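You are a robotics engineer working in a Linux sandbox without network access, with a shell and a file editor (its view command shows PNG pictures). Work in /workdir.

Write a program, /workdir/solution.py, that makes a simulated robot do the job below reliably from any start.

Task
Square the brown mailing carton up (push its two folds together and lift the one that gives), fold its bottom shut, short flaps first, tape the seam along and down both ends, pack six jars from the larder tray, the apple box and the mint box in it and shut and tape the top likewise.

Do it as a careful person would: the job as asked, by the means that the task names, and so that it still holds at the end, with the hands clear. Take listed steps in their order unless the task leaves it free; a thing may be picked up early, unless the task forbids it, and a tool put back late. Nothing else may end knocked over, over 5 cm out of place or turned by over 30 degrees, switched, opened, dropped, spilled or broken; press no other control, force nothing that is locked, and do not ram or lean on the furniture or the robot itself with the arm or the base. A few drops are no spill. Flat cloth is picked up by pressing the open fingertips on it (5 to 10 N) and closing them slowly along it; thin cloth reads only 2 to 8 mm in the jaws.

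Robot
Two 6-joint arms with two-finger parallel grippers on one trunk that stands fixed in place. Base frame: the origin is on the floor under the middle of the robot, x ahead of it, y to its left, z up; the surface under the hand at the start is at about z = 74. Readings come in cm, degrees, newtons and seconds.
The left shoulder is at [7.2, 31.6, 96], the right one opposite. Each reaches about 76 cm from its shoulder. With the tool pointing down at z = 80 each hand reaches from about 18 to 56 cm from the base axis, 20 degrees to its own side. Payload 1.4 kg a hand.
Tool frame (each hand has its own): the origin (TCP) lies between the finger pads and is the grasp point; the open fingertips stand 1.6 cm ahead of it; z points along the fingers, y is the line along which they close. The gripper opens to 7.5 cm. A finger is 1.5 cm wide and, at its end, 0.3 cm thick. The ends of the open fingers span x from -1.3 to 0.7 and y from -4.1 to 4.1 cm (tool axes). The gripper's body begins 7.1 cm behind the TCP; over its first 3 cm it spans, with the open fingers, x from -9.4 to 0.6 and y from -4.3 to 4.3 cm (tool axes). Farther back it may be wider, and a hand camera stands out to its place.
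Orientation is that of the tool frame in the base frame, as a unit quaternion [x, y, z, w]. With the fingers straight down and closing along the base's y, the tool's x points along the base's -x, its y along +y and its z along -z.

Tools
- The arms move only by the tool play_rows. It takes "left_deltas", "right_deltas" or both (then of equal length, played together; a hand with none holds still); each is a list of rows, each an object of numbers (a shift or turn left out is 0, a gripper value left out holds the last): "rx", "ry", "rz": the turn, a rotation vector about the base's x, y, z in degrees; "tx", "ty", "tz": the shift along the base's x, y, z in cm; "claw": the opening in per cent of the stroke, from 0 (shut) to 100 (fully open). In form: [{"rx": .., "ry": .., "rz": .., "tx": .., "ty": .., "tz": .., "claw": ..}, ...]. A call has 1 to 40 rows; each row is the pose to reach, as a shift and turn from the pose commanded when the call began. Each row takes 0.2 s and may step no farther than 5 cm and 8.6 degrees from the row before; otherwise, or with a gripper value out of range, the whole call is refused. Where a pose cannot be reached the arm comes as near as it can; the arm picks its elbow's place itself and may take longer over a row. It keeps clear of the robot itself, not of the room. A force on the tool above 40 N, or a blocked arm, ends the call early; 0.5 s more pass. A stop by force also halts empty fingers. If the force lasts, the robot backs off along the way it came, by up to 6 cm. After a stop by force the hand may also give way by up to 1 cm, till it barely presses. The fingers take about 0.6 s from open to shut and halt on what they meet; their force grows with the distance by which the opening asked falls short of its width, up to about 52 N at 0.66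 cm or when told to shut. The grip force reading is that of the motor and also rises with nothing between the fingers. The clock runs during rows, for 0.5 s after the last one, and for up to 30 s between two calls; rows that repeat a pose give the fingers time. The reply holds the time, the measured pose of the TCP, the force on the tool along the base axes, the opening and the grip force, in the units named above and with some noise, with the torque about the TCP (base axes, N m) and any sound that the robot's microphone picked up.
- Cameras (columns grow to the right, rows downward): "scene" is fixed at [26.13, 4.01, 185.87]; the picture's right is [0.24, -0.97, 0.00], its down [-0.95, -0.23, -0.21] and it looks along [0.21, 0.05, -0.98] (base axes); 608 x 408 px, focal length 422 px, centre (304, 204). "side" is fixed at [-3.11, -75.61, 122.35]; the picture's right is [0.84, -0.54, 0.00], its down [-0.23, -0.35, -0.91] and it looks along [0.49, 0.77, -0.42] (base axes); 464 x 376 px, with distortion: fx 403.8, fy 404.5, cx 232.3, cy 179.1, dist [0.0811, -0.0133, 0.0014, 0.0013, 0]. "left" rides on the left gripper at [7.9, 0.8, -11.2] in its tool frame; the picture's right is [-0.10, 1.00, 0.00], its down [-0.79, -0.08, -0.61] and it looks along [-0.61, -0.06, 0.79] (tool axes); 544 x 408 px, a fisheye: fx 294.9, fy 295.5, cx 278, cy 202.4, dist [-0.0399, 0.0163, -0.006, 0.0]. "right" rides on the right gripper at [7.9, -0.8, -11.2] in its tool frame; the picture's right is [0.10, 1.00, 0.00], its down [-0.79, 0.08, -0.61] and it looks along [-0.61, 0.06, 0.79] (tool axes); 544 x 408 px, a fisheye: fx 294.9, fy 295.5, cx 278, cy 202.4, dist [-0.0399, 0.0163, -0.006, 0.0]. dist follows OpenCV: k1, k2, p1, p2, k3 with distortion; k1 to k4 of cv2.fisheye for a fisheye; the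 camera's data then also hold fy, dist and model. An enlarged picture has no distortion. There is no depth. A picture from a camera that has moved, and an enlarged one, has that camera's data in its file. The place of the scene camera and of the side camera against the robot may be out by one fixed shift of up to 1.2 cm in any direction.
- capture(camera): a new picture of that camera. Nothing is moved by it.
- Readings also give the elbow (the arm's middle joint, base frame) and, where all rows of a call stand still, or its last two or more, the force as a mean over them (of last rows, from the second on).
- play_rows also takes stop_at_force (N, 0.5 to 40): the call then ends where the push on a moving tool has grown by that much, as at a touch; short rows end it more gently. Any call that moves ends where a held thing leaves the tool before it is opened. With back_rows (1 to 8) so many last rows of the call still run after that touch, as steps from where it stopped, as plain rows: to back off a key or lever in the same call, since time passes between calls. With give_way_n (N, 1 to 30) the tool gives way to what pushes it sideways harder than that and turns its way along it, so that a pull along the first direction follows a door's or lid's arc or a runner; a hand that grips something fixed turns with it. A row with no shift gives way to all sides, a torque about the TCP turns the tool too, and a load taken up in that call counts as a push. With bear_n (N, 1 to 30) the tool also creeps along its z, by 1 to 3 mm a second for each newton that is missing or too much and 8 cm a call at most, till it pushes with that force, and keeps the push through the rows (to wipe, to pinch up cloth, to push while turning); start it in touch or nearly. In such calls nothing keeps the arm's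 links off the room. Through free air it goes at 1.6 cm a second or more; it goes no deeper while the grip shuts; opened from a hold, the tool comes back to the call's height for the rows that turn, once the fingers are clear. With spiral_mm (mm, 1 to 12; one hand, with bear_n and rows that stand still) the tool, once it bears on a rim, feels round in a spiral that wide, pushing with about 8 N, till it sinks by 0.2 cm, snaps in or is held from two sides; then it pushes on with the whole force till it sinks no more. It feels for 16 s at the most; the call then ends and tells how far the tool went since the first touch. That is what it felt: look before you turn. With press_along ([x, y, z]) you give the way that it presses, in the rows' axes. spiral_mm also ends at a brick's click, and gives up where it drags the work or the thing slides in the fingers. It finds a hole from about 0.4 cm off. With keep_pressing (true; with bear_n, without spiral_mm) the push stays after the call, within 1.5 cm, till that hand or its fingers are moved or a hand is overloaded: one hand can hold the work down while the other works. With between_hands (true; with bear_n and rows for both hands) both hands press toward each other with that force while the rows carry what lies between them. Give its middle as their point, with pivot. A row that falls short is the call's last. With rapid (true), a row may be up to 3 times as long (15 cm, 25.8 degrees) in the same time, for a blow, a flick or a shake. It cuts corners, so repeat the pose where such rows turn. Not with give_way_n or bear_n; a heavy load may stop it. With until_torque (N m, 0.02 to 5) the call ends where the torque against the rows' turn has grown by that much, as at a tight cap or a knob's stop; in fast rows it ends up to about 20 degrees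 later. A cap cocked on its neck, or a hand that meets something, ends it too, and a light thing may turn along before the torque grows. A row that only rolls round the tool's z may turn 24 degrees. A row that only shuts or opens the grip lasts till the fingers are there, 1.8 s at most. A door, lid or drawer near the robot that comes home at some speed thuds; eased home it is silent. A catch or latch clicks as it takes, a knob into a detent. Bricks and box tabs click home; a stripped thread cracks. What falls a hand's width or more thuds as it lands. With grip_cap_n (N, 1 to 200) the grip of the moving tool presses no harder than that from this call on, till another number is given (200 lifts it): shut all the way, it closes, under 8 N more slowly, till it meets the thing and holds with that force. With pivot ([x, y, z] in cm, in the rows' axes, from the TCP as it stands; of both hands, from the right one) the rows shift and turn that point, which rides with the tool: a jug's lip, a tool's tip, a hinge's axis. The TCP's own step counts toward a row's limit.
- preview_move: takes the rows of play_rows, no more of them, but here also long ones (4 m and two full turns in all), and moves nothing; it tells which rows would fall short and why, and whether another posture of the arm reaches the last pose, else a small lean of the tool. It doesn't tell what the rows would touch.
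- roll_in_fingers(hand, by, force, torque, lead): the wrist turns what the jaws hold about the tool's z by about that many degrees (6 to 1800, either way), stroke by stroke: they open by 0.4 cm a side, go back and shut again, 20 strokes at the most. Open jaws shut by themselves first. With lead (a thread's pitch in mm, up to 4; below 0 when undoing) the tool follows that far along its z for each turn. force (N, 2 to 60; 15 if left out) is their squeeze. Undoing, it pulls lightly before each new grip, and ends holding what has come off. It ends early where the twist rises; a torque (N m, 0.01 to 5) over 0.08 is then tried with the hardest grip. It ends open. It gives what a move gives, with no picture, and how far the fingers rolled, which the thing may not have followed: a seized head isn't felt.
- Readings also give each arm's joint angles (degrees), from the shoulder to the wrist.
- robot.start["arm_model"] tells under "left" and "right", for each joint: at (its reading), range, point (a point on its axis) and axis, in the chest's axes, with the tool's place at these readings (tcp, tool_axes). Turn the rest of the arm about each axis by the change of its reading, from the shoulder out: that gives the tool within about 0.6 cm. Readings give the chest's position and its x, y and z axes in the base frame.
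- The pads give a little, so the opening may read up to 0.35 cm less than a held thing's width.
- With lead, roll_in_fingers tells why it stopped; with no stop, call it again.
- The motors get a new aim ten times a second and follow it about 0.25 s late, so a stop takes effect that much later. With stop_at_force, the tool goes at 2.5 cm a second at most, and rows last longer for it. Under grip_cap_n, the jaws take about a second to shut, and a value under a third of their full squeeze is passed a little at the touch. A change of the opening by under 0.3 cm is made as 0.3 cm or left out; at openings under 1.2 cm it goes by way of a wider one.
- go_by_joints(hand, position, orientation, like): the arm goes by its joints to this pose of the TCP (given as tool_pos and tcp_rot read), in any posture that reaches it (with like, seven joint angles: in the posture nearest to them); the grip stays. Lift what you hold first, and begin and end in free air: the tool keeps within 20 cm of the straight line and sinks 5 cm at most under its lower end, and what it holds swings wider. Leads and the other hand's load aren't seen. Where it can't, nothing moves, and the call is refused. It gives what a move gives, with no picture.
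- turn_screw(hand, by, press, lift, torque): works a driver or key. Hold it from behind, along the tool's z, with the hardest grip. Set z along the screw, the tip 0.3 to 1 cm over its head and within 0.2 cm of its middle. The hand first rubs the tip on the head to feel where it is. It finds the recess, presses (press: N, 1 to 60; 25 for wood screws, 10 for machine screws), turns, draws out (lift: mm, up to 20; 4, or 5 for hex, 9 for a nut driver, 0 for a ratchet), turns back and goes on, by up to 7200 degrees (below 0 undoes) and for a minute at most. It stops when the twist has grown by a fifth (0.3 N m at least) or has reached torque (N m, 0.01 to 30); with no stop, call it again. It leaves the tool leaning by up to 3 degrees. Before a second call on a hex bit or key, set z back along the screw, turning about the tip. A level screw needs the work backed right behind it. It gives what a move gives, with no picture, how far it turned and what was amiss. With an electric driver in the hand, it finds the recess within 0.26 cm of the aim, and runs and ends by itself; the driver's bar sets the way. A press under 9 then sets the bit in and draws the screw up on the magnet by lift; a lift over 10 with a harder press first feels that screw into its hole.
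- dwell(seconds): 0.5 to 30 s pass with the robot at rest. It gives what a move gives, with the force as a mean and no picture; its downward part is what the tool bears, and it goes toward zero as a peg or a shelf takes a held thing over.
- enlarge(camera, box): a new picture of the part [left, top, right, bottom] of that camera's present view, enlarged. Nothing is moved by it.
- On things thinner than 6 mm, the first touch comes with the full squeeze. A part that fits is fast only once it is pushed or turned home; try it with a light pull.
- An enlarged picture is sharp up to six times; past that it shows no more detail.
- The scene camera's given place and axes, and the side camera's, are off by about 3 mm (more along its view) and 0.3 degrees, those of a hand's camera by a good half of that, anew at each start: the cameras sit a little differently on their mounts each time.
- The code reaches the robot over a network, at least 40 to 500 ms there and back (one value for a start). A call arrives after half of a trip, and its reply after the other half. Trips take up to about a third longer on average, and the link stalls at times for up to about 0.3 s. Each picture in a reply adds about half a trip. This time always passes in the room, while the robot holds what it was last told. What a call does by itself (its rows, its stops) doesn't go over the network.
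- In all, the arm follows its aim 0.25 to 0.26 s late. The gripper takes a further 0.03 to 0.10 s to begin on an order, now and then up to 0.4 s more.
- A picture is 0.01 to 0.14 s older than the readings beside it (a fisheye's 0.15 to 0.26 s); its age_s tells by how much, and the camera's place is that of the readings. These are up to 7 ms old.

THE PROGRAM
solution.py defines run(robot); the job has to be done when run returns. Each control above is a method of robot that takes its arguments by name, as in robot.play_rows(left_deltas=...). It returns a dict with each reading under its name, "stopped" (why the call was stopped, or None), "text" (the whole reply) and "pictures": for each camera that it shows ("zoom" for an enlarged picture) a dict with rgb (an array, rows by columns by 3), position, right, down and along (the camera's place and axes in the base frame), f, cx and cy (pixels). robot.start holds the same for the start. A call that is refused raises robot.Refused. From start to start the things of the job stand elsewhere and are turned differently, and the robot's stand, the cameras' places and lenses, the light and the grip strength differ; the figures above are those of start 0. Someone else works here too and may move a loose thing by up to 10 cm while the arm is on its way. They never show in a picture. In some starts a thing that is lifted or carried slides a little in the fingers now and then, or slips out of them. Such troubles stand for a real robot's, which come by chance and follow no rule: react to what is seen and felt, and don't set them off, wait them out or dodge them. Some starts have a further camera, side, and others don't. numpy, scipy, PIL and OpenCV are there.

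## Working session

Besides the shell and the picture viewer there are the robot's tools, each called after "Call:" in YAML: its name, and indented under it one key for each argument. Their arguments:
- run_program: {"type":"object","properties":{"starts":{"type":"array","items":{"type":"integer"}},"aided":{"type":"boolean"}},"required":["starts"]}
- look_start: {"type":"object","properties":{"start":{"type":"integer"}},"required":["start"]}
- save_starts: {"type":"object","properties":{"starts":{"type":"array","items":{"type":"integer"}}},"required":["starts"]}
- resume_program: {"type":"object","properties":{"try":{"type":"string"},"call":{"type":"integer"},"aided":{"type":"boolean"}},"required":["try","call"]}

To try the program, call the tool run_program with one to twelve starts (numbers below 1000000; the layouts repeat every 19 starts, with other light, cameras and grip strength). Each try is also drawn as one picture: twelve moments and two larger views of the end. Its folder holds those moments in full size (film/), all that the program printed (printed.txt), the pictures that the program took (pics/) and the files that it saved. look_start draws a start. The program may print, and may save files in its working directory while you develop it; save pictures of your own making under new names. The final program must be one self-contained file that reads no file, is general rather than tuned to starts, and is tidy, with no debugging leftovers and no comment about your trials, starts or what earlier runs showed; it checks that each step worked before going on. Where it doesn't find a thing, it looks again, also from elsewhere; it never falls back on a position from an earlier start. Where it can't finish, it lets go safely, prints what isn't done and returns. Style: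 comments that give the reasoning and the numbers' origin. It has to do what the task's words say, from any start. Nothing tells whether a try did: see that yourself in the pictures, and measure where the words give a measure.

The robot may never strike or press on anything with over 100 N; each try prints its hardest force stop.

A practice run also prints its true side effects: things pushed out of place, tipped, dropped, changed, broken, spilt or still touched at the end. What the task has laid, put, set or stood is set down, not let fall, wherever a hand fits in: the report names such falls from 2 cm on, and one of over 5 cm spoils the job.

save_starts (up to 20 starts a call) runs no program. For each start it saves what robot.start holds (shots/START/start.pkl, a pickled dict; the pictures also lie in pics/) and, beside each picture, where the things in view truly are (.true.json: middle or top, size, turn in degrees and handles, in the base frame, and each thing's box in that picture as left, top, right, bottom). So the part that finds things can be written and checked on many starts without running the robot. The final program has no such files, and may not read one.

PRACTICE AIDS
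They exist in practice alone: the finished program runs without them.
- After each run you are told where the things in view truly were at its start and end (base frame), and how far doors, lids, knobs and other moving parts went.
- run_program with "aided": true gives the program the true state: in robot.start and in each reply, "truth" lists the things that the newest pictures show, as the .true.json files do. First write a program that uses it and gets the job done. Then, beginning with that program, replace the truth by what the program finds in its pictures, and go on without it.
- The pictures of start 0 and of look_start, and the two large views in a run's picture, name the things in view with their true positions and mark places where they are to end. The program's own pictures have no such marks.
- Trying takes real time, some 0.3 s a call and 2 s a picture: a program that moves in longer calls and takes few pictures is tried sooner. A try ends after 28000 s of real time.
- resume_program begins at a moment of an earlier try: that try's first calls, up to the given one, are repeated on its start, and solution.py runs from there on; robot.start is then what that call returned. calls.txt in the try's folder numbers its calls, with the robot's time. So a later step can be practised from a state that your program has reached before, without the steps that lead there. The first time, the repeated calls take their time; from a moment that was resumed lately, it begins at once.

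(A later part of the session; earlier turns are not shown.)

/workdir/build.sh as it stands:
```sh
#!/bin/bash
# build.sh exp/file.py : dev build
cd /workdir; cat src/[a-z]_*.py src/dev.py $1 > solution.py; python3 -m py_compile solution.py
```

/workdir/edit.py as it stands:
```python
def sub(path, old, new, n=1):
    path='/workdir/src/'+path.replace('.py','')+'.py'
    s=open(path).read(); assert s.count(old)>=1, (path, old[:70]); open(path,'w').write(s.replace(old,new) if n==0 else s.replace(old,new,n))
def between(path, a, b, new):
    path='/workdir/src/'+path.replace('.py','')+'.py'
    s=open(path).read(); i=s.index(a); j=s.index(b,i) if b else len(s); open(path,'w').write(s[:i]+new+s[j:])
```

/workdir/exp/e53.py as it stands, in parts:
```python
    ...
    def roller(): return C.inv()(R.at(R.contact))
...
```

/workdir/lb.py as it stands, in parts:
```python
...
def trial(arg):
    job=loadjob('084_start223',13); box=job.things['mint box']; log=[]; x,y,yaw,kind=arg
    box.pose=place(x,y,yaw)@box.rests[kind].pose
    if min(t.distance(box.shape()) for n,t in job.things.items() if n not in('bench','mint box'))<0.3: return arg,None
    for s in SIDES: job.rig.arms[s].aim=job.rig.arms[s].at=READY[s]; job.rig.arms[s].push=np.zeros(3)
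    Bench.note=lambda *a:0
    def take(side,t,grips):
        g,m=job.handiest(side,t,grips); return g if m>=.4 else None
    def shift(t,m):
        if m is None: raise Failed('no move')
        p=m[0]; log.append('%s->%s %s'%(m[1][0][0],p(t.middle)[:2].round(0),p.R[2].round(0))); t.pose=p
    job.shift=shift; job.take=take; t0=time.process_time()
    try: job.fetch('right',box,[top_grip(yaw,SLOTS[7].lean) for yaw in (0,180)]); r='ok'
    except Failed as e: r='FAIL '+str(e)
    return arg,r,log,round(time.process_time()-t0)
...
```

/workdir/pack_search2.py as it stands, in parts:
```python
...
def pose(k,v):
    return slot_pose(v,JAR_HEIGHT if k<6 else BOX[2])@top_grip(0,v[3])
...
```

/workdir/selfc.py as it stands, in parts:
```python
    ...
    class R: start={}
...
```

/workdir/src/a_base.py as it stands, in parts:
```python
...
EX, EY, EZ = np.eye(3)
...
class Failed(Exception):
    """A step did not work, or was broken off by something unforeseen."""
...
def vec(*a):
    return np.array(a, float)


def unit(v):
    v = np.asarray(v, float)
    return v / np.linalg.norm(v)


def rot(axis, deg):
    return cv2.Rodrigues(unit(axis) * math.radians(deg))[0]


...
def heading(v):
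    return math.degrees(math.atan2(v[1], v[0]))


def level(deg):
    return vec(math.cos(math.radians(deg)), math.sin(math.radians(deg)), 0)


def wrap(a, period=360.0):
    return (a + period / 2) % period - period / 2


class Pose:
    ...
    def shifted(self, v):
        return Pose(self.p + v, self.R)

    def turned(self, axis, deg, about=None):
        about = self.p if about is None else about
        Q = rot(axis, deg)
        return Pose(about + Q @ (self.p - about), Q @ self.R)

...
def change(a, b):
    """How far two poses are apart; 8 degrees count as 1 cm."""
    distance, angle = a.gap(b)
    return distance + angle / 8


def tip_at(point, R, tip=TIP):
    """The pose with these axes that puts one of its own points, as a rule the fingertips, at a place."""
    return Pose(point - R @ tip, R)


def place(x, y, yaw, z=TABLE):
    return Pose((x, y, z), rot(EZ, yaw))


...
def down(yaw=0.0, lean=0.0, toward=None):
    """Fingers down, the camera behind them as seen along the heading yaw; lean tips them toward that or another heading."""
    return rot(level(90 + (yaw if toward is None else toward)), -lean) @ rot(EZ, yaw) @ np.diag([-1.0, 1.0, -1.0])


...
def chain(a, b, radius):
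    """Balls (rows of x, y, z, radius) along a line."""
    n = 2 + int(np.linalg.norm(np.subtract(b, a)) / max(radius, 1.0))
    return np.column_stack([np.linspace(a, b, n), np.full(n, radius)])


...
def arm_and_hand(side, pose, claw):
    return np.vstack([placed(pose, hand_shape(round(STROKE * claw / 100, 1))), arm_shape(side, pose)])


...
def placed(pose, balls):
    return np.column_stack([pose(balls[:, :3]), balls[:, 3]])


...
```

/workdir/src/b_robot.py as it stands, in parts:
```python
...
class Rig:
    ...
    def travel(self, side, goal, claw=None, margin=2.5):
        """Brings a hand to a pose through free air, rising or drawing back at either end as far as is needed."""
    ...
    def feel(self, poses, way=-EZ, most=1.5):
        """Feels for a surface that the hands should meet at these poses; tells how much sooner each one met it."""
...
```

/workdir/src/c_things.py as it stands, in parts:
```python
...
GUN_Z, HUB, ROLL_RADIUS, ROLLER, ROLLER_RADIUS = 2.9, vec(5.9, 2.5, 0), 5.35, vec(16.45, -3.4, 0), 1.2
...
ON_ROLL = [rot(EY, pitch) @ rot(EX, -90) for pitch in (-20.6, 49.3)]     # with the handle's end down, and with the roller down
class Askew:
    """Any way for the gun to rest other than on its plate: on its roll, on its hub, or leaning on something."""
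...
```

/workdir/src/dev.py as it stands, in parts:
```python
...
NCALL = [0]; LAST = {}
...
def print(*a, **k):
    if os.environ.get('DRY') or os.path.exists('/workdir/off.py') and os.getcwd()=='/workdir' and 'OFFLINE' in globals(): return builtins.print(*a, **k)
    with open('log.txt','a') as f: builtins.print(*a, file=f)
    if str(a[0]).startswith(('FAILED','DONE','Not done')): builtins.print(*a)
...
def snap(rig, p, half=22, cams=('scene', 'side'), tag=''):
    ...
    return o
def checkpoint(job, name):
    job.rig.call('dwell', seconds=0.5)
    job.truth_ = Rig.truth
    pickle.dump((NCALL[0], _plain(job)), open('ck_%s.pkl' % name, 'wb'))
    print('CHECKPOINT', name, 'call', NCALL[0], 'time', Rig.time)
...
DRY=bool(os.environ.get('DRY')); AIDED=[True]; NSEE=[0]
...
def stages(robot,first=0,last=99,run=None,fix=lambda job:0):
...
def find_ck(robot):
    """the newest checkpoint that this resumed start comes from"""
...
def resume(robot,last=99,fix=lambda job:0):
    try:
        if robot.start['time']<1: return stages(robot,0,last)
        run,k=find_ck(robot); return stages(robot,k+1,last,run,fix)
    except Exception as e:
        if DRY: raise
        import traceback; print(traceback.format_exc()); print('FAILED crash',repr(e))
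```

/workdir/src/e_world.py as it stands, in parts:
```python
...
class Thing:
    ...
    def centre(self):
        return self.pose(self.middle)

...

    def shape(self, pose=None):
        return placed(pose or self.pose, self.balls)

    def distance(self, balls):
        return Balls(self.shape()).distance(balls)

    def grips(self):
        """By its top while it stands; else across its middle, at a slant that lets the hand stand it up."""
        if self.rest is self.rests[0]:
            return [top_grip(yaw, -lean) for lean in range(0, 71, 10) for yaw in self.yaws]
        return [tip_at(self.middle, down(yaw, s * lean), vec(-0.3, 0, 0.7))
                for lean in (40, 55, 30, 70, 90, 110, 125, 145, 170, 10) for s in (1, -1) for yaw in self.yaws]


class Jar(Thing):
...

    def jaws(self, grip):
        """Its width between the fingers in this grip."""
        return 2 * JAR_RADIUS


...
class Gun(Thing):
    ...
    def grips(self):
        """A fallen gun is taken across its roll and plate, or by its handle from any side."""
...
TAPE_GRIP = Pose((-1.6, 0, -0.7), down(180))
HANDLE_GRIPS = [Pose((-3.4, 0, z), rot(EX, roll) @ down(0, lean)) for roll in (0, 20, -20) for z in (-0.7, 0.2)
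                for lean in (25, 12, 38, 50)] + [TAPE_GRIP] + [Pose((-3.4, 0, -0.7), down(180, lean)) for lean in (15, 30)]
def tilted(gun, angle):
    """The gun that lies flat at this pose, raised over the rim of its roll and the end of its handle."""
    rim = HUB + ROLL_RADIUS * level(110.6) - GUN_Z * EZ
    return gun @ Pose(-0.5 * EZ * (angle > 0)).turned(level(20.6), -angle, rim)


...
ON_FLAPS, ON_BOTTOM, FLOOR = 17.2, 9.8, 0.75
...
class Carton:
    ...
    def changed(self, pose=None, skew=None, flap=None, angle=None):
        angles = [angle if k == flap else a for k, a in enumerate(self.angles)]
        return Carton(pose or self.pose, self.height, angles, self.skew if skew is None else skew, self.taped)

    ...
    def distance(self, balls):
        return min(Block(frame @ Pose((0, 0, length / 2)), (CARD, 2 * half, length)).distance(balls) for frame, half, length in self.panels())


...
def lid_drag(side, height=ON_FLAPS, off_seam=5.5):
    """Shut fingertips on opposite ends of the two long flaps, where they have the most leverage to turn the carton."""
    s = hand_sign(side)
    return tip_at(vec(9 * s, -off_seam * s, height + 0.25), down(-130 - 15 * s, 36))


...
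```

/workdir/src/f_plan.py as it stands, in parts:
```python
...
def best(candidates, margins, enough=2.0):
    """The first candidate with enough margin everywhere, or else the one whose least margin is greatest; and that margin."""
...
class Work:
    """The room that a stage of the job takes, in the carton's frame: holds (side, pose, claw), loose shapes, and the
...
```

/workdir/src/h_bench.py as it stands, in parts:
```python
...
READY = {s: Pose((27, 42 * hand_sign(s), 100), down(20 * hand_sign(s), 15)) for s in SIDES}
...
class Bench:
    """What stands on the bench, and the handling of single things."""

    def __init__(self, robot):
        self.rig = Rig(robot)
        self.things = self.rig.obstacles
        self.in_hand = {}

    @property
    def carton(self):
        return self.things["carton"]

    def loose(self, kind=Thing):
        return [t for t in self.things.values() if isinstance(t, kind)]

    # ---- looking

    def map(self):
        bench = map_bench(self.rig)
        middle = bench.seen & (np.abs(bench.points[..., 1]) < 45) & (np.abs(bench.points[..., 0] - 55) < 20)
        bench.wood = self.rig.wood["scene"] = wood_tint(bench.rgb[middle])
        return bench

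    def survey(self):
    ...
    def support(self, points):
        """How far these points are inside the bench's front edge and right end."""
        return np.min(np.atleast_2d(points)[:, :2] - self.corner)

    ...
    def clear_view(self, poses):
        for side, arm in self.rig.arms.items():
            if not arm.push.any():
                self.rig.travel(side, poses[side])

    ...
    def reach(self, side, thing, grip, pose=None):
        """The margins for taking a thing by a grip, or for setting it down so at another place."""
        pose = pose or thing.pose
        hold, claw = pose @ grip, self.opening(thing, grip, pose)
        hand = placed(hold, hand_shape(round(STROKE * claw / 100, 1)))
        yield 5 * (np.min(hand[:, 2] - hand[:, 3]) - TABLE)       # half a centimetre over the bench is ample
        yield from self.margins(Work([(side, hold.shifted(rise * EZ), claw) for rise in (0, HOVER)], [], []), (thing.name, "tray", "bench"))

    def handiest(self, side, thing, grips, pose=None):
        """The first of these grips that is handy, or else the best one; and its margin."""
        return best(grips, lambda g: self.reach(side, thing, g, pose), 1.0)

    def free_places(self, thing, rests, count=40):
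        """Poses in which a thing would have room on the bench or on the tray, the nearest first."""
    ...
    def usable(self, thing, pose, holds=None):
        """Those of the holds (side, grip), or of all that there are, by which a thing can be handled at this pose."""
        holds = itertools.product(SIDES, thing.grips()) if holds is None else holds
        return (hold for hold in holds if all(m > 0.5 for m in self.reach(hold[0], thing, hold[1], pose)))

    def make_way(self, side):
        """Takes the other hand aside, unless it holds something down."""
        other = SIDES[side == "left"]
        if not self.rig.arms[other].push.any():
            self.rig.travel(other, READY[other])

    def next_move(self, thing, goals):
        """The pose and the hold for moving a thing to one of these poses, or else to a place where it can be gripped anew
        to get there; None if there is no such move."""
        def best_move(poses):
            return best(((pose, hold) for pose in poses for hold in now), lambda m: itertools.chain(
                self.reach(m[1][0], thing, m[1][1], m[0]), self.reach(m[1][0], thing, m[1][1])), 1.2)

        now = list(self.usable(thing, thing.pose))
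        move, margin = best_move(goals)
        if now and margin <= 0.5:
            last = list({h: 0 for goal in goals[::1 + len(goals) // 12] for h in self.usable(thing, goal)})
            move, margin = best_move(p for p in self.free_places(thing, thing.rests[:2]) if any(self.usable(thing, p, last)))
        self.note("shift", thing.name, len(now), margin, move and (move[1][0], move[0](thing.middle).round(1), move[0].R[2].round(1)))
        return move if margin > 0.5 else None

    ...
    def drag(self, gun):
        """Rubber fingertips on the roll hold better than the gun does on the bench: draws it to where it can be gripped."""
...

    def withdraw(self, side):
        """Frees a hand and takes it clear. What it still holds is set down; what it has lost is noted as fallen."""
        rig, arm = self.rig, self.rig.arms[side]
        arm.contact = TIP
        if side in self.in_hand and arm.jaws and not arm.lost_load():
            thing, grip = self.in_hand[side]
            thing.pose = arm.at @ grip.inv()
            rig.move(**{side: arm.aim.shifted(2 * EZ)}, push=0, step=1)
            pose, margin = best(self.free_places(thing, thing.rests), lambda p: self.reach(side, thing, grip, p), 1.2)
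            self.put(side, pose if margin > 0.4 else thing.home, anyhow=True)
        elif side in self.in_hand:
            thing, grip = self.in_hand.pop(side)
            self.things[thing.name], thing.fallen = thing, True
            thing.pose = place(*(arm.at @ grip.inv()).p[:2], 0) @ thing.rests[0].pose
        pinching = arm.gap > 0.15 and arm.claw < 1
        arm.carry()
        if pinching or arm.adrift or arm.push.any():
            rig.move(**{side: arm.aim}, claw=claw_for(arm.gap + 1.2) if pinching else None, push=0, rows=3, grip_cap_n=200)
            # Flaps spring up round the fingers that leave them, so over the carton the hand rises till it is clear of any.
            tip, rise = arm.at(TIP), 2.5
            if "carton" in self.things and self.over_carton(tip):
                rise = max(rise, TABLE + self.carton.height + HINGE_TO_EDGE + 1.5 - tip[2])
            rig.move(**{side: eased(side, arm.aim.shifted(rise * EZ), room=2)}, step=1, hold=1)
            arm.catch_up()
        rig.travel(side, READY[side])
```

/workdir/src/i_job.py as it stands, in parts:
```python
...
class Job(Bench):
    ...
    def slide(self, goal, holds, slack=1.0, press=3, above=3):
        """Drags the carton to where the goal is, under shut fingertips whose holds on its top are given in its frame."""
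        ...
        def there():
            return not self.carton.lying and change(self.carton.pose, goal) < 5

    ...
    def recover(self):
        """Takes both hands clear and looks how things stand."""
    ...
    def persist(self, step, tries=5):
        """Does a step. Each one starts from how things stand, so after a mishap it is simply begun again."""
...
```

```bash
cd /workdir && cat > e1.py <<'EOF'
exec(open('/workdir/edit.py').read())
between('h_bench','    def next_move(self, thing, goals):','    def withdraw(self','''    def drag(self, thing):
        """Rubber fingertips on a thing hold better than it does on the bench: draws it to where it can be gripped."""
        def room(shift):
            yield self.support(thing.centre + shift) - 3
            yield from self.margins(Work([], [thing.shape(thing.pose.shifted(t * shift)) for t in (0.4, 0.7, 1)], []), (thing.name, "bench"))
            # Toward the middle of the arms' reach, and where there is a choice of grips.
            choice = len(list(itertools.islice(self.usable(thing, thing.pose.shifted(0.8 * shift), holds), 6)))
            yield 1 - abs((thing.centre + shift)[0] - 40) / 40 + choice / 4

        def margins(hold):
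            side, first = hold
            yield from self.margins(Work([(side, first.shifted(d), 0) for d in (0 * EZ, shift, 4 * EZ)], [], []), (thing.name,))
            yield 2 * thing.distance(arm_and_hand(side, first.shifted(2 * EZ), 0))

        rig, holds = self.rig, list(itertools.product(SIDES, thing.grips()))
        shift, spare = best((d * level(h) for d in (6, 10, 14, 18) for h in range(0, 360, 15)), room)
        (side, first), margin = best(((side, tip_at(thing.top, down(toward + roll, lean, toward))) for lean in range(0, 61, 10)
                                      for side in SIDES for toward in range(-90, 91, 30) for roll in (0, 45, -45, 90, -90)), margins)
        self.note("drag", thing.name, side, thing.top, shift, first.R[:, 2], margin)
        if margin < 0.5 or spare < -1:
            raise Failed("the %s is out of reach" % thing.name)
        self.make_way(side)
        rig.travel(side, first.shifted(4 * EZ), 0)
        rig.move(**{side: first.shifted(2 * EZ)}, step=1)
        first = first.shifted((rig.feel({side: first.shifted(0.8 * EZ)}, most=2.3).get(side, -2) + 0.8) * EZ)
        # Twice its weight, and the 2.5 N that the joints' friction takes.
        press = min(2 * thing.weight + 2.5, 7)
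        rig.move(**{side: first}, push=-press * EZ, rows=2)
        thing.home, thing.pose, thing.fallen = thing.home or thing.pose, thing.pose.shifted(shift), True
        rig.move(**{side: first.shifted(shift)}, push=(2.5 + press / 2) * unit(shift) - press * EZ, step=1)
        rig.move(**{side: first.shifted(shift + 5 * EZ)}, push=0)
        self.refind(thing)

    def shift(self, thing, goals):
        """Moves a thing to one of these poses; or else to a place where it can be gripped anew to get there."""
        def best_move(poses):
            return best(((pose, hold) for pose in poses for hold in now), lambda m: itertools.chain(
                self.reach(m[1][0], thing, m[1][1], m[0]), self.reach(m[1][0], thing, m[1][1])), 1.2)

        now = list(self.usable(thing, thing.pose))
        move, margin = best_move(goals)
        if now and margin <= 0.5:
            last = list({h: 0 for goal in goals[::1 + len(goals) // 12] for h in self.usable(thing, goal)})
            rests = list(dict.fromkeys([*thing.rests[:2], thing.rest]))
            move, margin = best_move(p for p in self.free_places(thing, rests) if any(self.usable(thing, p, last)))
        self.note("shift", thing.name, len(now), margin, move and (move[1][0], move[0](thing.middle).round(1), move[0].R[2].round(1)))
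        if margin <= 0.5:
            return self.drag(thing)
        pose, (side, grip) = move
        self.make_way(side)
        if self.take(side, thing, [grip]):
            self.put(side, pose)

    def bring(self, thing, goal):
        for _ in range(5):
            if change(thing.pose, goal) <= 2:
                return
            self.shift(thing, [goal])
        raise Failed("the %s cannot be brought to its place" % thing.name)

    def fetch(self, side, thing, grips):
        """Lifts a thing by one of these grips; if it lies on its side or too far off, it is first set down anew."""
        for _ in range(6):
            grip = thing.rest is thing.rests[0] and self.take(side, thing, grips)
            if grip:
                return grip
            goals = (p for p in self.free_places(thing, thing.rests[:1]) if self.handiest(side, thing, grips, p)[1] > 0.9)
            self.shift(thing, list(itertools.islice(goals, 200)))
        raise Failed("the %s is out of reach" % thing.name)

    def right_gun(self, gun):
        """Brings the gun to lie on its plate within reach. Set down at up to 50 degrees from that, it goes over by itself;
        from its hub it gets there by way of standing on its roll and roller."""
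        def roomy(pose):
            return any(all(m > 2 for m in self.reach(side, gun, grip, pose)) for side in SIDES for grip in (HANDLE_GRIPS[0], TAPE_GRIP))

        for _ in range(9):
            self.note("right gun", gun.pose(HUB), gun.pose.R[2])
            if gun.rest is gun.rests[0] and any(self.usable(gun, gun.pose)):
                return
            flat = list(filter(roomy, self.free_places(gun, gun.rests[:1], 60)))
            goals = [tilted(pose, angle) for angle in (0, 22, 36, 50) for pose in flat]
            if gun.pose.R[2, 2] < -0.4:
                goals += self.free_places(gun, [Askew(ON_ROLL[1])], 60)
            self.shift(gun, goals)
            gun.fallen = True
            self.refind(gun)
        raise Failed("the tape gun cannot be laid on its plate")

''')
sub('e_world','''    def shape(self, pose=None):
        return placed(pose or self.pose, self.balls)
''','''    @property
    def top(self):
        """Where fingertips can press on it."""
        return vec(*self.centre[:2], np.max(self.shape()[:, 2:].sum(1)))

    def shape(self, pose=None):
        return placed(pose or self.pose, self.balls)
''')
sub('e_world','''    def jaws(self, grip):
        return 5.2 if''','''    @property
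    def top(self):
        return self.pose(HUB) + (GUN_Z * abs(self.pose.R[2, 2]) + ROLL_RADIUS * np.linalg.norm(self.pose.R[2, :2])) * EZ

    def jaws(self, grip):
        return 5.2 if''')
EOF
python3 e1.py
python3 - <<'EOF'
s=open('/workdir/lb.py').read()
a=s.index("    Bench.note=lambda *a:0"); b=s.index("    try: job.fetch")
s=s[:a]+'''    Bench.note=lambda self,*a:log.append('drag%s'%a[4][:2].round(0)) if a[0]=='drag' else 0
    job.rig.travel=job.rig.move=lambda *a,**k:0; job.rig.feel=lambda *a,**k:{}
    def refind(t,*a): t.fallen=False; return 0
    def take(side,t,grips):
        g,m=job.handiest(side,t,grips); return g if m>=.4 else None
    def put(side,p): log.append('%s->%s %s'%(side[0],p(box.middle)[:2].round(0),p.R[2].round(0))); box.pose=p
    job.put=put; job.take=take; job.refind=refind; t0=time.process_time()
'''+s[b:]
open('/workdir/lb.py','w').write(s)
EOF
OMP_NUM_THREADS=1 timeout 560 python3 lb.py 44
```

```text
{'apple box': array([ 46., -34.,  78.]), 'mint box': array([ 57., -34.,  78.]), 'tape gun': array([ 34., -38.,  77.])} [ 23.8  -52.15]
r=58 (60, -51, 15, 1) ok ['drag[-4. 14.]', 'drag[2. 6.]', 'r->[ 44. -45.] [0. 1. 0.]', 'r->[ 41. -45.] [0. 0. 1.]'] 43
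r=53 (59, -34, 196, 1) ok ['r->[ 41. -45.] [0. 0. 1.]'] 4
r=64 (70, -31, 1, 2) ok ['drag[-16.  -9.]', 'r->[ 41. -45.] [-1.  0.  0.]', 'r->[ 41. -45.] [0. 0. 1.]'] 32
r=68 (67, -59, 263, 1) ok ['r->[ 44. -45.] [0. 0. 1.]'] 4
r=46 (50, -45, 10, 1) ok ['r->[ 44. -45.] [0. 1. 0.]', 'r->[ 41. -45.] [0. 0. 1.]'] 9
r=57 (60, -47, 359, 1) ok ['drag[-5.  3.]', 'r->[ 44. -45.] [0. 1. 0.]', 'r->[ 41. -45.] [0. 0. 1.]'] 12
r=65 (71, -36, 234, 2) ok ['drag[-18.   0.]', 'r->[ 41. -45.] [-1.  0.  0.]', 'r->[ 44. -45.] [0. 0. 1.]'] 24
r=58 (62, -46, 49, 1) ok ['r->[ 44. -45.] [0. 1. 0.]', 'r->[ 41. -45.] [0. 0. 1.]'] 15
r=58 (63, -42, 112, 2) ok ['r->[ 44. -45.] [0. 0. 1.]'] 3
r=50 (56, -29, 336, 1) ok ['r->[ 32. -24.] [0. 0. 1.]'] 3
r=46 (51, -40, 116, 2) ok ['r->[ 44. -45.] [-1.  0.  0.]', 'r->[ 41. -45.] [0. 0. 1.]'] 7
r=56 (59, -48, 141, 1) ok ['drag[-3.  5.]', 'r->[ 44. -45.] [0. 1. 0.]', 'r->[ 41. -45.] [0. 0. 1.]'] 20
r=66 (68, -52, 224, 2) ok ['drag[-16.   9.]', 'r->[ 41. -45.] [0. 0. 1.]'] 8
r=51 (51, -55, 162, 1) ok ['r->[ 41. -45.] [0. 0. 1.]'] 3
r=63 (65, -52, 19, 2) ok ['drag[-17.   5.]', 'r->[ 41. -45.] [-1.  0.  0.]', 'r->[ 44. -45.] [0. 0. 1.]'] 26
r=52 (53, -53, 33, 1) ok ['r->[ 44. -45.] [0. 1. 0.]', 'r->[ 41. -45.] [0. 0. 1.]'] 8
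r=57 (59, -50, 242, 2) ok ['drag[-5.  9.]', 'r->[ 41. -45.] [0. 0. 1.]'] 8
r=48 (54, -27, 180, 1) ok ['r->[ 35. -21.] [0. 1. 0.]', 'l->[ 35. -21.] [0. 0. 1.]'] 10
r=49 (54, -38, 358, 2) ok ['r->[ 41. -45.] [-1.  0.  0.]', 'r->[ 41. -45.] [0. 0. 1.]'] 8
r=66 (70, -44, 273, 1) ok ['r->[ 44. -45.] [0. 0. 1.]'] 3
r=51 (56, -41, 283, 2) ok ['r->[ 41. -45.] [-1.  0.  0.]', 'r->[ 41. -45.] [0. 0. 1.]'] 8
r=47 (53, -34, 256, 1) ok ['r->[ 44. -45.] [0. 1. 0.]', 'r->[ 41. -45.] [0. 0. 1.]'] 8
r=69 (70, -56, 262, 2) ok ['drag[-16.   9.]', 'r->[ 41. -45.] [-1.  0.  0.]', 'r->[ 44. -45.] [0. 0. 1.]'] 12
r=64 (70, -26, 5, 1) ok ['drag[-17.  -5.]', 'r->[ 29. -18.] [0. 1. 0.]', 'l->[ 35. -18.] [0. 0. 1.]'] 23
r=62 (68, -26, 345, 2) ok ['drag[-18.   0.]', 'r->[ 32. -24.] [-1.  0.  0.]', 'r->[ 32. -24.] [0. 0. 1.]'] 38
r=61 (66, -43, 84, 2) ok ['drag[-14.   0.]', 'r->[ 41. -45.] [-1.  0.  0.]', 'r->[ 44. -45.] [0. 0. 1.]'] 12
r=60 (66, -28, 96, 1) ok ['r->[ 32. -18.] [0. 1. 0.]', 'l->[ 35. -18.] [0. 0. 1.]'] 17
r=53 (57, -45, 335, 2) ok ['r->[ 41. -45.] [-1.  0.  0.]', 'r->[ 44. -45.] [0. 0. 1.]'] 9
r=59 (64, -42, 334, 1) ok ['drag[-9.  5.]', 'r->[ 44. -45.] [0. 0. 1.]'] 9
r=47 (51, -45, 348, 1) ok ['r->[ 44. -45.] [0. 1. 0.]', 'r->[ 41. -45.] [0. 0. 1.]'] 9
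r=56 (58, -51, 87, 2) ok ['drag[-4.  4.]', 'r->[ 44. -45.] [0. 0. 1.]'] 8
r=66 (68, -52, 45, 1) ok ['drag[-9. 16.]', 'r->[ 44. -45.] [0. 1. 0.]', 'r->[ 41. -45.] [0. 0. 1.]'] 26
r=44 (49, -39, 199, 2) ok ['drag[ 3. -5.]', 'r->[ 44. -45.] [0. 0. 1.]'] 9
```

```bash
cd /workdir && grep -h "CHECKPOINT 4 \|^corner" runs/084_start223/log.txt | cut -c1-420; cat > exp/x.py <<'EOF'
def run(robot):
    run_,k=find_ck(robot)
    def fix(job):
        gun=job.things['tape gun']
        def part(name,f):
            print('#####',name,NCALL[0])
            try: f()
            except Failed as e:
                print('PART FAILED',name,e)
                try: job.persist(job.recover,2)
                except Failed as e: print('PART FAILED recover',e)
            if not DRY: snap(job.rig,vec(45,-35,78),half=24,cams=('scene',),tag=name)
        def hub():
            hubs=list(job.free_places(gun,[Askew(rot(EX,180))],60)); p0=gun.pose; mids=[]
            for p in job.free_places(gun,[Askew(ON_ROLL[1])],20):
                if abs(wrap(heading(p.R[:,0])))>1: continue
                mids.append(p)
            job.shift(gun,mids); gun.fallen=True; job.refind(gun)
            job.shift(gun,hubs); gun.fallen=True; job.refind(gun)
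        part('hub',hub)
        part('draggun',lambda: job.drag(gun))
        part('right',lambda: (job.right_gun(gun),job.bring(gun,job.parking)))
        def lay(name,kind):
            box=job.things[name]
            job.shift(box,[place(*box.centre[:2]+d,y)@box.rests[kind].pose for d in (vec(0,0),vec(3,0),vec(0,-3),vec(3,4)) for y in range(0,360,30)])
            box.fallen=True; job.refind(box)
        part('laymint',lambda: lay('mint box',2))
        part('layapple',lambda: lay('apple box',1))
        part('dragbox',lambda: job.drag(job.things['mint box']))
        job.clear_view(READY)
        tape=job.tape; n=[0]
        def tape2():
            n[0]+=1
            if n[0]==1 or job.carton.height==ON_BOTTOM and n[0]<100:
                if job.carton.height==ON_BOTTOM: n[0]=100
                print('##### slide away',NCALL[0]); job.recover(); h=job.carton.height
                job.slide(job.carton.changed(job.carton.pose.shifted(vec(-2,-6,0)).turned(EZ,-8)),{s:lid_drag(s,h,3) for s in SIDES},1.6,8 if h==ON_FLAPS else 13,6)
                job.recover(); print('##### astray',job.astray)
            tape()
        job.tape=tape2
        plain=_plain
        globals()['checkpoint']=lambda job,name:0
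    try: stages(robot,k+1,99,run_,fix)
    except Exception as e:
        import traceback; print(traceback.format_exc()); print('FAILED crash',repr(e))
EOF
./build.sh exp/x.py; cat dryall.py | head -70
```

```text
corner [ 23.8  -52.15] off [0. 0. 0.] {'tape gun': ([49.9, -21.2], 1), 'jar 1': ([58.0, 36.3], 0), 'jar 2': ([50.0, 44.7], 0), 'jar 3': ([50.0, 36.3], 0), 'jar 4': ([42.1, 36.4], 0), 'jar 5': ([58.0, 44.8], 0), 'jar 6': ([42.2, 44.9], 0), 'apple box': ([46.0, -34.2], 91), 'mint box': ([57.0, -34.3], 90)}
CHECKPOINT 4 call 102 time 205.3
"""kinematic dry run of the whole job on layout N: python3 dryall.py N [v]"""
import runpy, pickle, os, sys, json, numpy as np, glob, io, contextlib
from scipy.spatial.transform import Rotation
os.environ['DRY']='1'; os.makedirs('/tmp/dry', exist_ok=True)
G = runpy.run_path('/workdir/solution.py'); G = G['run'].__globals__; globals().update({k:v for k,v in G.items() if not k.startswith('__')})
N=int(sys.argv[1]); V=len(sys.argv)>2
LAY={0:(19,36.5),1:(29,21.5),2:(24,26.5),3:(24,26.5),4:(29,21.5),5:(29,41.5),6:(24,21.5),7:(19,26.5),11:(19,26.5),8:(14,26.5),9:(34,31.5),10:(19,31.5),18:(19,31.5),12:(19,36.5),16:(19,36.5),13:(24,36.5),14:(24,41.5),15:(24,41.5),17:(24,31.5)}
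S = pickle.load(open(f'/workdir/shots/{N}/start.pkl', 'rb')); S.pop('truth',None)
D={}; JARS=set()
for f in glob.glob(f'/workdir/shots/{N}/pics/*.true.json'):
    for t in json.load(open(f))['things']:
        if t['name']=='jar': JARS.add(tuple(t['centre']))
        else: D[t['name']]=t
SNAP=[0]
_go=Strip.go
def go(s,*st,**k): SNAP[0]=int(st[-1][2]==44); return _go(s,*st,**k)
Strip.go=go; Strip.miss=lambda s:np.zeros(3)
class Mock:
    class Refused(Exception): pass
    start = S; width=0.35
    def __init__(s): s.t = 0; s.claw=dict(left=100,right=100); s.w=dict(left=0,right=0); s.told={k:Pose(S[k+'_tool_pos'],Rotation.from_quat(S[k+'_tcp_rot']).as_matrix()) for k in SIDES}
    def reply(s):
        r = dict(stopped=None, text='heard: rip'+' snap'*SNAP[0], time=s.t, pictures={})
        for k in SIDES:
            p = s.told[k]; q = solve_arm(k, p)[0]
            r.update({k+'_joint angles': np.insert(q, 2, 0), k+'_tool_pos': p.p, k+'_tcp_rot': Rotation.from_matrix(p.R).as_quat(), k+'_ft_force': [0,0,7], k+'_moment': [0,0,0], k+'_finger_gap': max(s.claw[k]*.075,s.w[k]), k+'_finger_force': 20})
        return r
    def play_rows(s, **a):
        for k in SIDES:
            rows = a.get(k+'_deltas')
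            if not rows: continue
            p0 = last = s.told[k]; assert len(rows) <= 40
            for r in rows:
                p = Pose(p0.p + [r['tx'], r['ty'], r['tz']], from_rotvec([r['rx'], r['ry'], r['rz']]) @ p0.R)
                d, an = last.gap(p); assert d <= 5 and an <= 8.6, (d, an); assert 0<=r['claw']<=100; last = p
            s.told[k] = last; s.claw[k] = r['claw']; n = len(rows)
            if r['claw']>0: s.w[k]=0
            elif 'grip_cap_n' in a: s.w[k]=.35 if a['grip_cap_n']==20 else s.width
        s.t += 0.2*n + 0.7
        return s.reply()
    def dwell(s, seconds): s.t += seconds; return s.reply()
m = Mock()
def survey(self):
    self.rig.move(**PARK, step=4.5, turn=8.2); e,ty=LAY[N]; self.corner=vec(e,ty-92); T=self.things
    T['card']=Block(Pose((e+57,0,TABLE)),(10,200,70)); c=D['brown mailing carton']
    T['carton']=tube(place(*c['centre'][:2],c['yaw']+90)@Pose((0,-7.55,0)),FLAT)
    T['tape gun']=Gun('tape gun',place(e+26+N%3-1,ty-60+N%4-1.5,(N*7)%30-11,TABLE+GUN_Z))
    for k,p in enumerate(sorted(JARS)): T['jar %d'%(k+1)]=Jar('jar %d'%(k+1),Pose((*p[:2],81)))
    T['tray']=Block(Pose((e+25.5,ty,TABLE+.7)),(25.8,18.4,1.4))
    for n in BOXES: T[n]=Box(n,BOXES[n]); T[n].pose=place(*D[n]['centre'][:2],D[n]['yaw'],81.2)
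Bench.survey=survey; Bench.refind=lambda *a:0; Bench.search=lambda *a:None; Job.see_carton=lambda *a,**k:0; Rig.look=lambda *a:None
G['gun_sits_right']=lambda v,g:True
CUR=['']
for K in (Jar,Box,Gun):
    def jaws(s,g,_j=K.jaws): m.width=_j(s,g); CUR[0]=s.name; return m.width
    K.jaws=jaws
_p=G['_play']; import traceback
def play(self,tracks,**o):
    fr=[f for f in traceback.extract_stack() if 'solution' in f.filename and f.name not in ('move','<lambda>')]; where='%s:%d'%(fr[-1].name,fr[-1].lineno)+(' <%s:%d'%(fr[-2].name,fr[-2].lineno) if len(fr)>1 else '')
    n=len(next(iter(tracks.values()))); worst={}
    for k in range(n):
        B={s:a.shape(*tracks[s][k][:2]) if s in tracks else a.shape() for s,a in self.arms.items()}
        for s in tracks:
            c={name:t.distance(B[s]) for name,t in self.obstacles.items()}; c['arm']=Balls(B['left']).distance(B['right']); c['room']=self.arms[s].room(tracks[s][k][0],tracks[s][k][2])/2
            for name,v in c.items(): worst[s[0],name]=min(worst.get((s[0],name),99),v)
    free=fr[-1].name in ('travel','pack') or 'pack' in where and fr[-1].name=='let_go'
    bad={k:round(float(v),1) for k,v in worst.items() if v<(0.0 if free or k[1] not in ('carton','bench') else -2.5) and not (fr[-1].name in ('take','let_go') and k[1]==CUR[0])}
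    if fr[-1].name in ('take','lower','let_go') and CUR[0]=='tape gun': bad.pop(('r','bench'),0)
    if bad: print('  LIMIT [%d]'%G['NCALL'][0],where,bad)
    return _p(self,tracks,**o)
```

Call:
resume_program:
  try: "084_start223"
  call: 102
  aided: true

```text
start 223: the program ran to its end; ended at 766 s after 289 calls; force stops 1, the hardest at 40 N; side effects: none; picture: runs/088_start223/film.png
truly, at the start (base frame, cm): jar middle [49.5, 45.7, 77.7], turned -81.0 degrees; brown mailing carton inside top [43.8, 17.5, 81.8], turned -90.0 degrees; jar middle [41.6, 37.3, 77.7], turned -90.0 degrees; jar middle [49.5, 37.3, 77.7], turned -99.0 degrees; jar middle [57.4, 45.7, 77.7], turned -90.0 degrees; jar middle [57.4, 37.3, 77.7], turned -81.0 degrees; jar middle [41.6, 45.7, 77.7], turned -99.0 degrees; apple box middle [45.5, -33.0, 77.6], turned -90.0 degrees; mint box middle [56.5, -33.0, 77.6], turned -90.0 degrees; brown mailing carton back bottom flap middle [39.4, 2.5, 75.1], turned to 0.0 degrees (shut 90.0, open 0.0); brown mailing carton right bottom flap middle [39.8, -1.0, 74.4], turned to -0.0 degrees (shut 90.0, open 0.0); brown mailing carton front bottom flap middle [39.4, 17.5, 74.2], turned to 0.0 degrees (shut 90.0, open 0.0); brown mailing carton back wall middle [48.1, 2.5, 75.1], turned to 178.0 degrees (shut 90.0, open 0.0); brown mailing carton right wall middle [48.0, -1.0, 74.4], turned to 2.0 degrees (shut 90.0, open 0.0); brown mailing carton left bottom flap middle [39.8, 21.0, 74.8], turned to 0.0 degrees (shut 90.0, open 0.0); brown mailing carton left wall middle [48.1, 21.0, 74.8], turned to 2.0 degrees (shut 90.0, open 0.0)
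truly, at the end (base frame, cm): brown mailing carton middle [31.5, -8.9, 86.4], turned -56.0 degrees; jar middle [49.5, 45.7, 77.7], turned -81.0 degrees; brown mailing carton inside top [37.8, -4.6, 90.6], turned -56.0 degrees; jar middle [41.6, 37.3, 77.7], turned -90.0 degrees; jar middle [49.5, 37.3, 77.7], turned -99.0 degrees; jar middle [57.4, 45.7, 77.7], turned -90.0 degrees; jar middle [57.4, 37.3, 77.7], turned -81.0 degrees; jar middle [41.6, 45.7, 77.7], turned -99.0 degrees; apple box middle [46.5, -31.9, 77.6], turned -120.0 degrees; mint box middle [44.3, -25.5, 77.6], turned -151.0 degrees; red tape gun middle [36.2, -37.2, 76.9], turned -55.0 degrees; brown mailing carton right bottom flap middle [44.7, -14.9, 94.6], turned to 1.0 degrees (shut 90.0, open 0.0); brown mailing carton front bottom flap middle [31.5, -8.9, 95.0], turned to 0.4 degrees (shut 90.0, open 0.0); brown mailing carton right wall middle [44.7, -14.9, 86.4], turned to 80.5 degrees (shut 90.0, open 0.0); larder tray middle [49.5, 41.5, 74.7], turned -90.0 degrees; brown mailing carton right top flap middle [44.7, -14.9, 78.2], turned to -0.0 degrees (shut 90.0, open 0.0)
truly, parts that move: brown mailing carton back bottom flap turns from 90 (shut) to 0 (open) degrees: 0 at the start, -12.2 to 0 on the way, -0.9 at the end; brown mailing carton right bottom flap turns from 90 (shut) to 0 (open) degrees: -0 at the start, -0 to 1 on the way, 1 at the end; brown mailing carton front bottom flap turns from 90 (shut) to 0 (open) degrees: 0 at the start, 0 to 0.4 on the way, 0.4 at the end; brown mailing carton back wall turns from 90 (shut) to 0 (open) degrees: 178 at the start, 45 to 178 on the way, 99.5 at the end; brown mailing carton right wall turns from 90 (shut) to 0 (open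) degrees: 2 at the start, 2 to 135 on the way, 80.5 at the end; brown mailing carton left bottom flap turns from 90 (shut) to 0 (open) degrees: 0 at the start, 0 to 0 on the way, 0 at the end; brown mailing carton left wall turns from 90 (shut) to 0 (open) degrees: 2 at the start, 2 to 135 on the way, 80.5 at the end; brown mailing carton left top flap turns from 90 (shut) to 0 (open) degrees: 0 at the start, 0 to 2 on the way, 1.2 at the end
FAILED 5 fold the bottom shut cannot make out the carton
```

```bash
cd /workdir && cut -c1-230 runs/088_start223/log.txt | grep -v " fits \| askew " | head -90
```

```text
RESUME (np.float64(0.02), -84, '084_start223', 4)
##### hub 102
[102] 0s shift tape gun 14 2.65 ('right', array([ 33.5, -42. ,  81.4]), array([-0.8, -0.7,  0. ]))
[105] 211s search tape gun  fisheye moved [ 0.  -0.5] up [0. 0. 1.] | true [ 32.8 -38.6  76.9] yaw 70 tilt 0 err [ 0.5 -1.1  0. ]
[122] 244s search tape gun F scene moved [-0.1 -0.1] up [-0.8 -0.7  0. ] | true [ 31.7 -41.   82.7] yaw 0 tilt 90 err [ 0.4 -1.1 -0.1]
[122] 244s shift tape gun 15 1.12 ('right', array([ 35.7, -43.2,  76.5]), array([ 0.,  0., -1.]))
  [124] LIMIT right room -0.5 at row 7/9 [ 24.88 -46.62  93.49] [-65.  32. 102.  88.  44. -10.]
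[141] 279s search tape gun F scene moved [ 0.1 -0.6] up [ 0.  0. -1.] | true [ 34.4 -40.9  76.7] yaw -60 tilt 176 err [ 0.4 -1.5 -0.2]
[142] T hub: C [32.8, -11.7, 86.4] yaw -55 tilt 90; red tape gun [34.4, -40.9, 76.7] yaw -60 tilt 176
##### draggun 142
[142] 279s drag tape gun right [ 35.76 -45.99  79.71] [-1.55  5.8   0.  ] [ 0.  0. -1.] 5.71
[159] 301s search tape gun F scene moved [-0.3  1.8] up [ 0.  0. -1.] | true [ 32.5 -33.4  76.7] yaw -61 tilt 176 err [ 0.5 -1.5 -0.2]
[160] T draggun: C [32.8, -11.7, 86.4] yaw -55 tilt 90; red tape gun [32.5, -33.4, 76.7] yaw -61 tilt 176
##### right 160
[160] 301s right gun [ 33.84 -38.43  76.65] [ 0.04  0.   -1.  ]
[160] 301s shift tape gun 2 1.67 ('left', array([ 35. , -34.5,  81.4]), array([-0.8, -0.7,  0. ]))
[181] 362s search tape gun F scene moved [-0.5 -0.4] up [-0.8 -0.7  0. ] | true [ 33.9 -32.5  82.7] yaw -91 tilt 90 err [ 0.6 -1.2 -0.1]
[181] 362s right gun [ 34.55 -35.36  79.35] [-0.76 -0.65  0.  ]
[181] 362s shift tape gun 15 2.19 ('right', array([ 35.8, -41. ,  78.3]), array([ 0.1, -0.4,  0.9]))
  [188] LIMIT right room -1.3 at row 1/21 [ 34.55 -40.27  93.54] [-36.  32.  88.  89.  62.  45.]
  [190] play_rows STOPPED: out of reach, approached as far as the arm can: row 2 (row 2: the arm would meet the robot
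  [190] | right hand out of reach, approached as far as the arm can: row 2 (row 2: the arm would meet the robot's body; short by 0.4 cm and 0.0 degrees)
  [191] play_rows STOPPED: out of reach, approached as far as the arm can: row 1 (row 1: the arm would meet the robot
  [191] | right hand out of reach, approached as far as the arm can: row 1 (row 1: the arm would meet the robot's body; short by 0.6 cm and 1.0 degrees)
  [192] play_rows STOPPED: out of reach, approached as far as the arm can: row 1 (row 1: the arm would meet the robot
  [192] | right hand out of reach, approached as far as the arm can: row 1 (row 1: the arm would meet the robot's body; short by 0.6 cm and 1.0 degrees)
  [193] play_rows STOPPED: out of reach, approached as far as the arm can: row 1 (row 1: the arm would meet the robot
  [193] | right hand out of reach, approached as far as the arm can: row 1 (row 1: the arm would meet the robot's body; short by 0.6 cm and 1.0 degrees)
  [194] play_rows STOPPED: out of reach, approached as far as the arm can: row 1 (row 1: the arm would meet the robot
  [194] | right hand out of reach, approached as far as the arm can: row 1 (row 1: the arm would meet the robot's body; short by 0.6 cm and 1.0 degrees)
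  [195] play_rows STOPPED: out of reach, approached as far as the arm can: row 1 (row 1: the arm would meet the robot
  [195] | right hand out of reach, approached as far as the arm can: row 1 (row 1: the arm would meet the robot's body; short by 0.6 cm and 1.0 degrees)
  [196] play_rows STOPPED: out of reach, approached as far as the arm can: row 1 (row 1: the arm would meet the robot
  [196] | right hand out of reach, approached as far as the arm can: row 1 (row 1: the arm would meet the robot's body; short by 1.4 cm and 1.0 degrees)
  [198] play_rows STOPPED: out of reach, approached as far as the arm can: row 1 (row 1: the arm would meet the robot
  [198] | right hand out of reach, approached as far as the arm can: row 1 (row 1: the arm would meet the robot's body; short by 1.9 cm and 0.0 degrees)
  [199] play_rows STOPPED: out of reach, approached as far as the arm can: row 1 (row 1: the arm would meet the robot
  [199] | right hand out of reach, approached as far as the arm can: row 1 (row 1: the arm would meet the robot's body; short by 4.1 cm and 1.0 degrees)
PART FAILED right an arm cannot get to its work
[206] 405s C S at (39.8 -8.4 125) moved [-0. -0.  0.] -0 s 22/0.13 A [0, 0, 0, 0] sk -2 | err [ 0.6 -0.9] -0 A [None, 0, None, 0] sk -2 bad 0.0
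[206] 405s right gun [ 37.63 -42.15  78.23] [ 0.13 -0.35  0.93]
[206] 405s shift tape gun 22 1.28 ('right', array([ 35. , -42. ,  76.9]), array([0., 0., 1.]))
  [210] play_rows STOPPED: stopped in row 1 (right hand): the force on the tool passed its limit at 40 N (the reading
[210] 419s MISHAP an arm ran into something
[217] 430s C S at (39.0 -6.5 122) moved [ 1.9 -0.4  0. ] -3 s -0/-0.00 A [0, 0, 0, 0] sk -2 | err [ 0.5 -0.9] -2 A [None, 1, None, 0] sk -9 bad 0.0
[218] 430s C S at (38.9 -6.5 122) moved [ 2.1 -0.3  0. ] -3 s 5/0.03 A [0, 0, 0, 0] sk -2 | err [ 0.3 -0.9] -2 A [None, 1, None, 0] sk -9 bad 0.0
[218] 430s MISHAP cannot make out the carton
PART FAILED recover cannot make out the carton
[219] T right: C [31.5, -8.9, 86.4] yaw -56 tilt 90; frontB=0; red tape gun [33.0, -41.8, 76.9] yaw -53 tilt 0; rightB=1; rightT=-0; rightW=80
##### laymint 219
[219] 430s shift mint box 6 2.34 ('right', array([ 38. , -30. ,  77.6]), array([0., 0., 1.]))
[221] 450s search mint box  fisheye moved [-0.3 -0. ] up [0. 0. 1.] | true [ 56.5 -33.   77.6] yaw -90 tilt 0 err [ 0.2 -1.3  0. ]
[238] 476s search mint box F scene moved [-0.  -0.1] up [0. 0. 1.] | true [ 37.6 -28.9  77.6] yaw -150 tilt 0 err [ 0.4 -1.2  0. ]
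[239] T laymint: C [31.5, -8.9, 86.4] yaw -56 tilt 90; red tape gun [33.0, -41.8, 76.9] yaw -53 tilt 0
##### layapple 239
[239] 476s shift apple box 14 2.08 ('right', array([ 47. , -33. ,  77.6]), array([0., 0., 1.]))
[242] 485s search apple box  fisheye moved [ 0.1 -0.1] up [0. 0. 1.] | true [ 45.5 -33.   77.6] yaw -90 tilt 0 err [ 0.6 -1.3  0. ]
[259] 510s search apple box F scene moved [ 0.  -0.2] up [0. 0. 1.] | true [ 46.5 -31.9  77.6] yaw -120 tilt 0 err [ 0.5 -1.3  0. ]
[260] T layapple: C [31.5, -8.9, 86.4] yaw -56 tilt 90; red tape gun [33.0, -41.8, 76.9] yaw -53 tilt 0
##### dragbox 260
[260] 510s drag mint box right [ 37.98 -30.07  81.35] [5.2 3.  0. ] [ 0.  0. -1.] 2.42
[279] 533s search mint box F scene moved [1.6 0.4] up [0. 0. 1.] | true [ 44.3 -25.5  77.6] yaw -151 tilt 0 err [ 0.5 -1.1  0. ]
[280] T dragbox: C [31.5, -8.9, 86.4] yaw -56 tilt 90; red tape gun [33.0, -41.8, 76.9] yaw -53 tilt 0
===== 5 fold the bottom shut call 282 t 539
[284] 544s C S at (38.9 -6.6 122) moved [ 1.9 -0.2  0. ] -4 s 2/0.02 A [0, 0, 0, 0] sk -2 | err [ 0.3 -1.1] -2 A [None, 1, -1, 0] sk -9 bad 0.0
[285] 544s C S at (40.4 -8.8 124) moved [-0.7 -0.3  0. ] -1 s -3/-0.02 A [0, 0, 0, 0] sk -2 | err [ 1.9 -3.2] 0 A [None, 1, -1, 0] sk -9 bad 0.0
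[285] 544s MISHAP cannot make out the carton
[287] 564s C S at (39.0 -6.5 122) moved [ 1.9 -0.4  0. ] -3 s -2/-0.01 A [0, 0, 0, 0] sk -2 | err [ 0.5 -0.9] -2 A [None, 1, None, 0] sk -9 bad 0.0
[288] 564s C S at (38.8 -6.5 122) moved [ 2.1 -0.3  0. ] -3 s 3/0.02 A [0, 0, 0, 0] sk -2 | err [ 0.3 -0.9] -2 A [None, 1, None, 0] sk -9 bad 0.0
[288] 564s MISHAP cannot make out the carton
[289] 564s C S at (39.0 -6.5 122) moved [ 1.9 -0.4  0. ] -3 s -1/-0.01 A [0, 0, 0, 0] sk -2 | err [ 0.5 -0.9] -2 A [None, 1, None, 0] sk -9 bad 0.0
[290] 564s C S at (38.8 -6.5 122) moved [ 2.1 -0.3  0. ] -3 s 3/0.02 A [0, 0, 0, 0] sk -2 | err [ 0.3 -0.9] -2 A [None, 1, None, 0] sk -9 bad 0.0
[290] 564s MISHAP cannot make out the carton
[291] 564s C S at (39.0 -6.5 122) moved [ 2.  -0.4  0. ] -3 s -2/-0.01 A [0, 0, 0, 0] sk -2 | err [ 0.5 -0.9] -2 A [None, 1, None, 0] sk -9 bad 0.0
[292] 564s C S at (38.8 -6.5 122) moved [ 2.1 -0.3  0. ] -3 s 3/0.02 A [0, 0, 0, 0] sk -2 | err [ 0.3 -0.9] -2 A [None, 1, None, 0] sk -9 bad 0.0
[292] 564s MISHAP cannot make out the carton
[293] 564s C S at (39.0 -6.5 122) moved [ 2.  -0.4  0. ] -3 s -2/-0.01 A [0, 0, 0, 0] sk -2 | err [ 0.5 -0.9] -2 A [None, 1, None, 0] sk -9 bad 0.0
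[294] 564s C S at (38.9 -6.5 122) moved [ 2.1 -0.3  0. ] -3 s 3/0.02 A [0, 0, 0, 0] sk -2 | err [ 0.3 -0.9] -2 A [None, 1, None, 0] sk -9 bad 0.0
[294] 564s MISHAP cannot make out the carton
FAILED 5 fold the bottom shut cannot make out the carton
[296] T : C [31.5, -8.9, 86.4] yaw -56 tilt 90; frontB=0; red tape gun [33.0, -41.8, 76.9] yaw -53 tilt 0; rightB=1; rightT=-0; rightW=80
[297] 564s C S at (39.0 -6.5 122) moved [ 2.  -0.4  0. ] -3 s -2/-0.01 A [0, 0, 0, 0] sk -2 | err [ 0.5 -0.9] -2 A [None, 1, None, 0] sk -9 bad 0.0
[298] 564s C S at (38.8 -6.5 122) moved [ 2.1 -0.3  0. ] -3 s 3/0.02 A [0, 0, 0, 0] sk -2 | err [ 0.3 -0.9] -2 A [None, 1, None, 0] sk -9 bad 0.0
[298] 564s MISHAP cannot make out the carton
[298] 564s shift tape gun 22 -inf None
[298] 564s drag tape gun right [ 37.63 -42.15  82.92] [-1.55  5.8   0.  ] [ 0.  0. -1.] 4.81
[317] 659s search tape gun F scene moved [-0.1 -9.4] up [0. 0. 1.] | true [ 33.  -41.8  76.9] yaw -53 tilt 0 err [ 0.4 -1.3  0. ]
[317] 659s shift tape gun 13 -inf None
[317] 659s drag tape gun right [ 36.33 -45.37  79.8 ] [6. 0. 0.] [ 0.  0. -1.] 5.8
[334] 683s search tape gun F scene moved [ 2.4 -0.8] up [0. 0. 1.] | true [ 41.3 -42.6  76.9] yaw -55 tilt 0 err [ 0.5 -1.4  0. ]
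```

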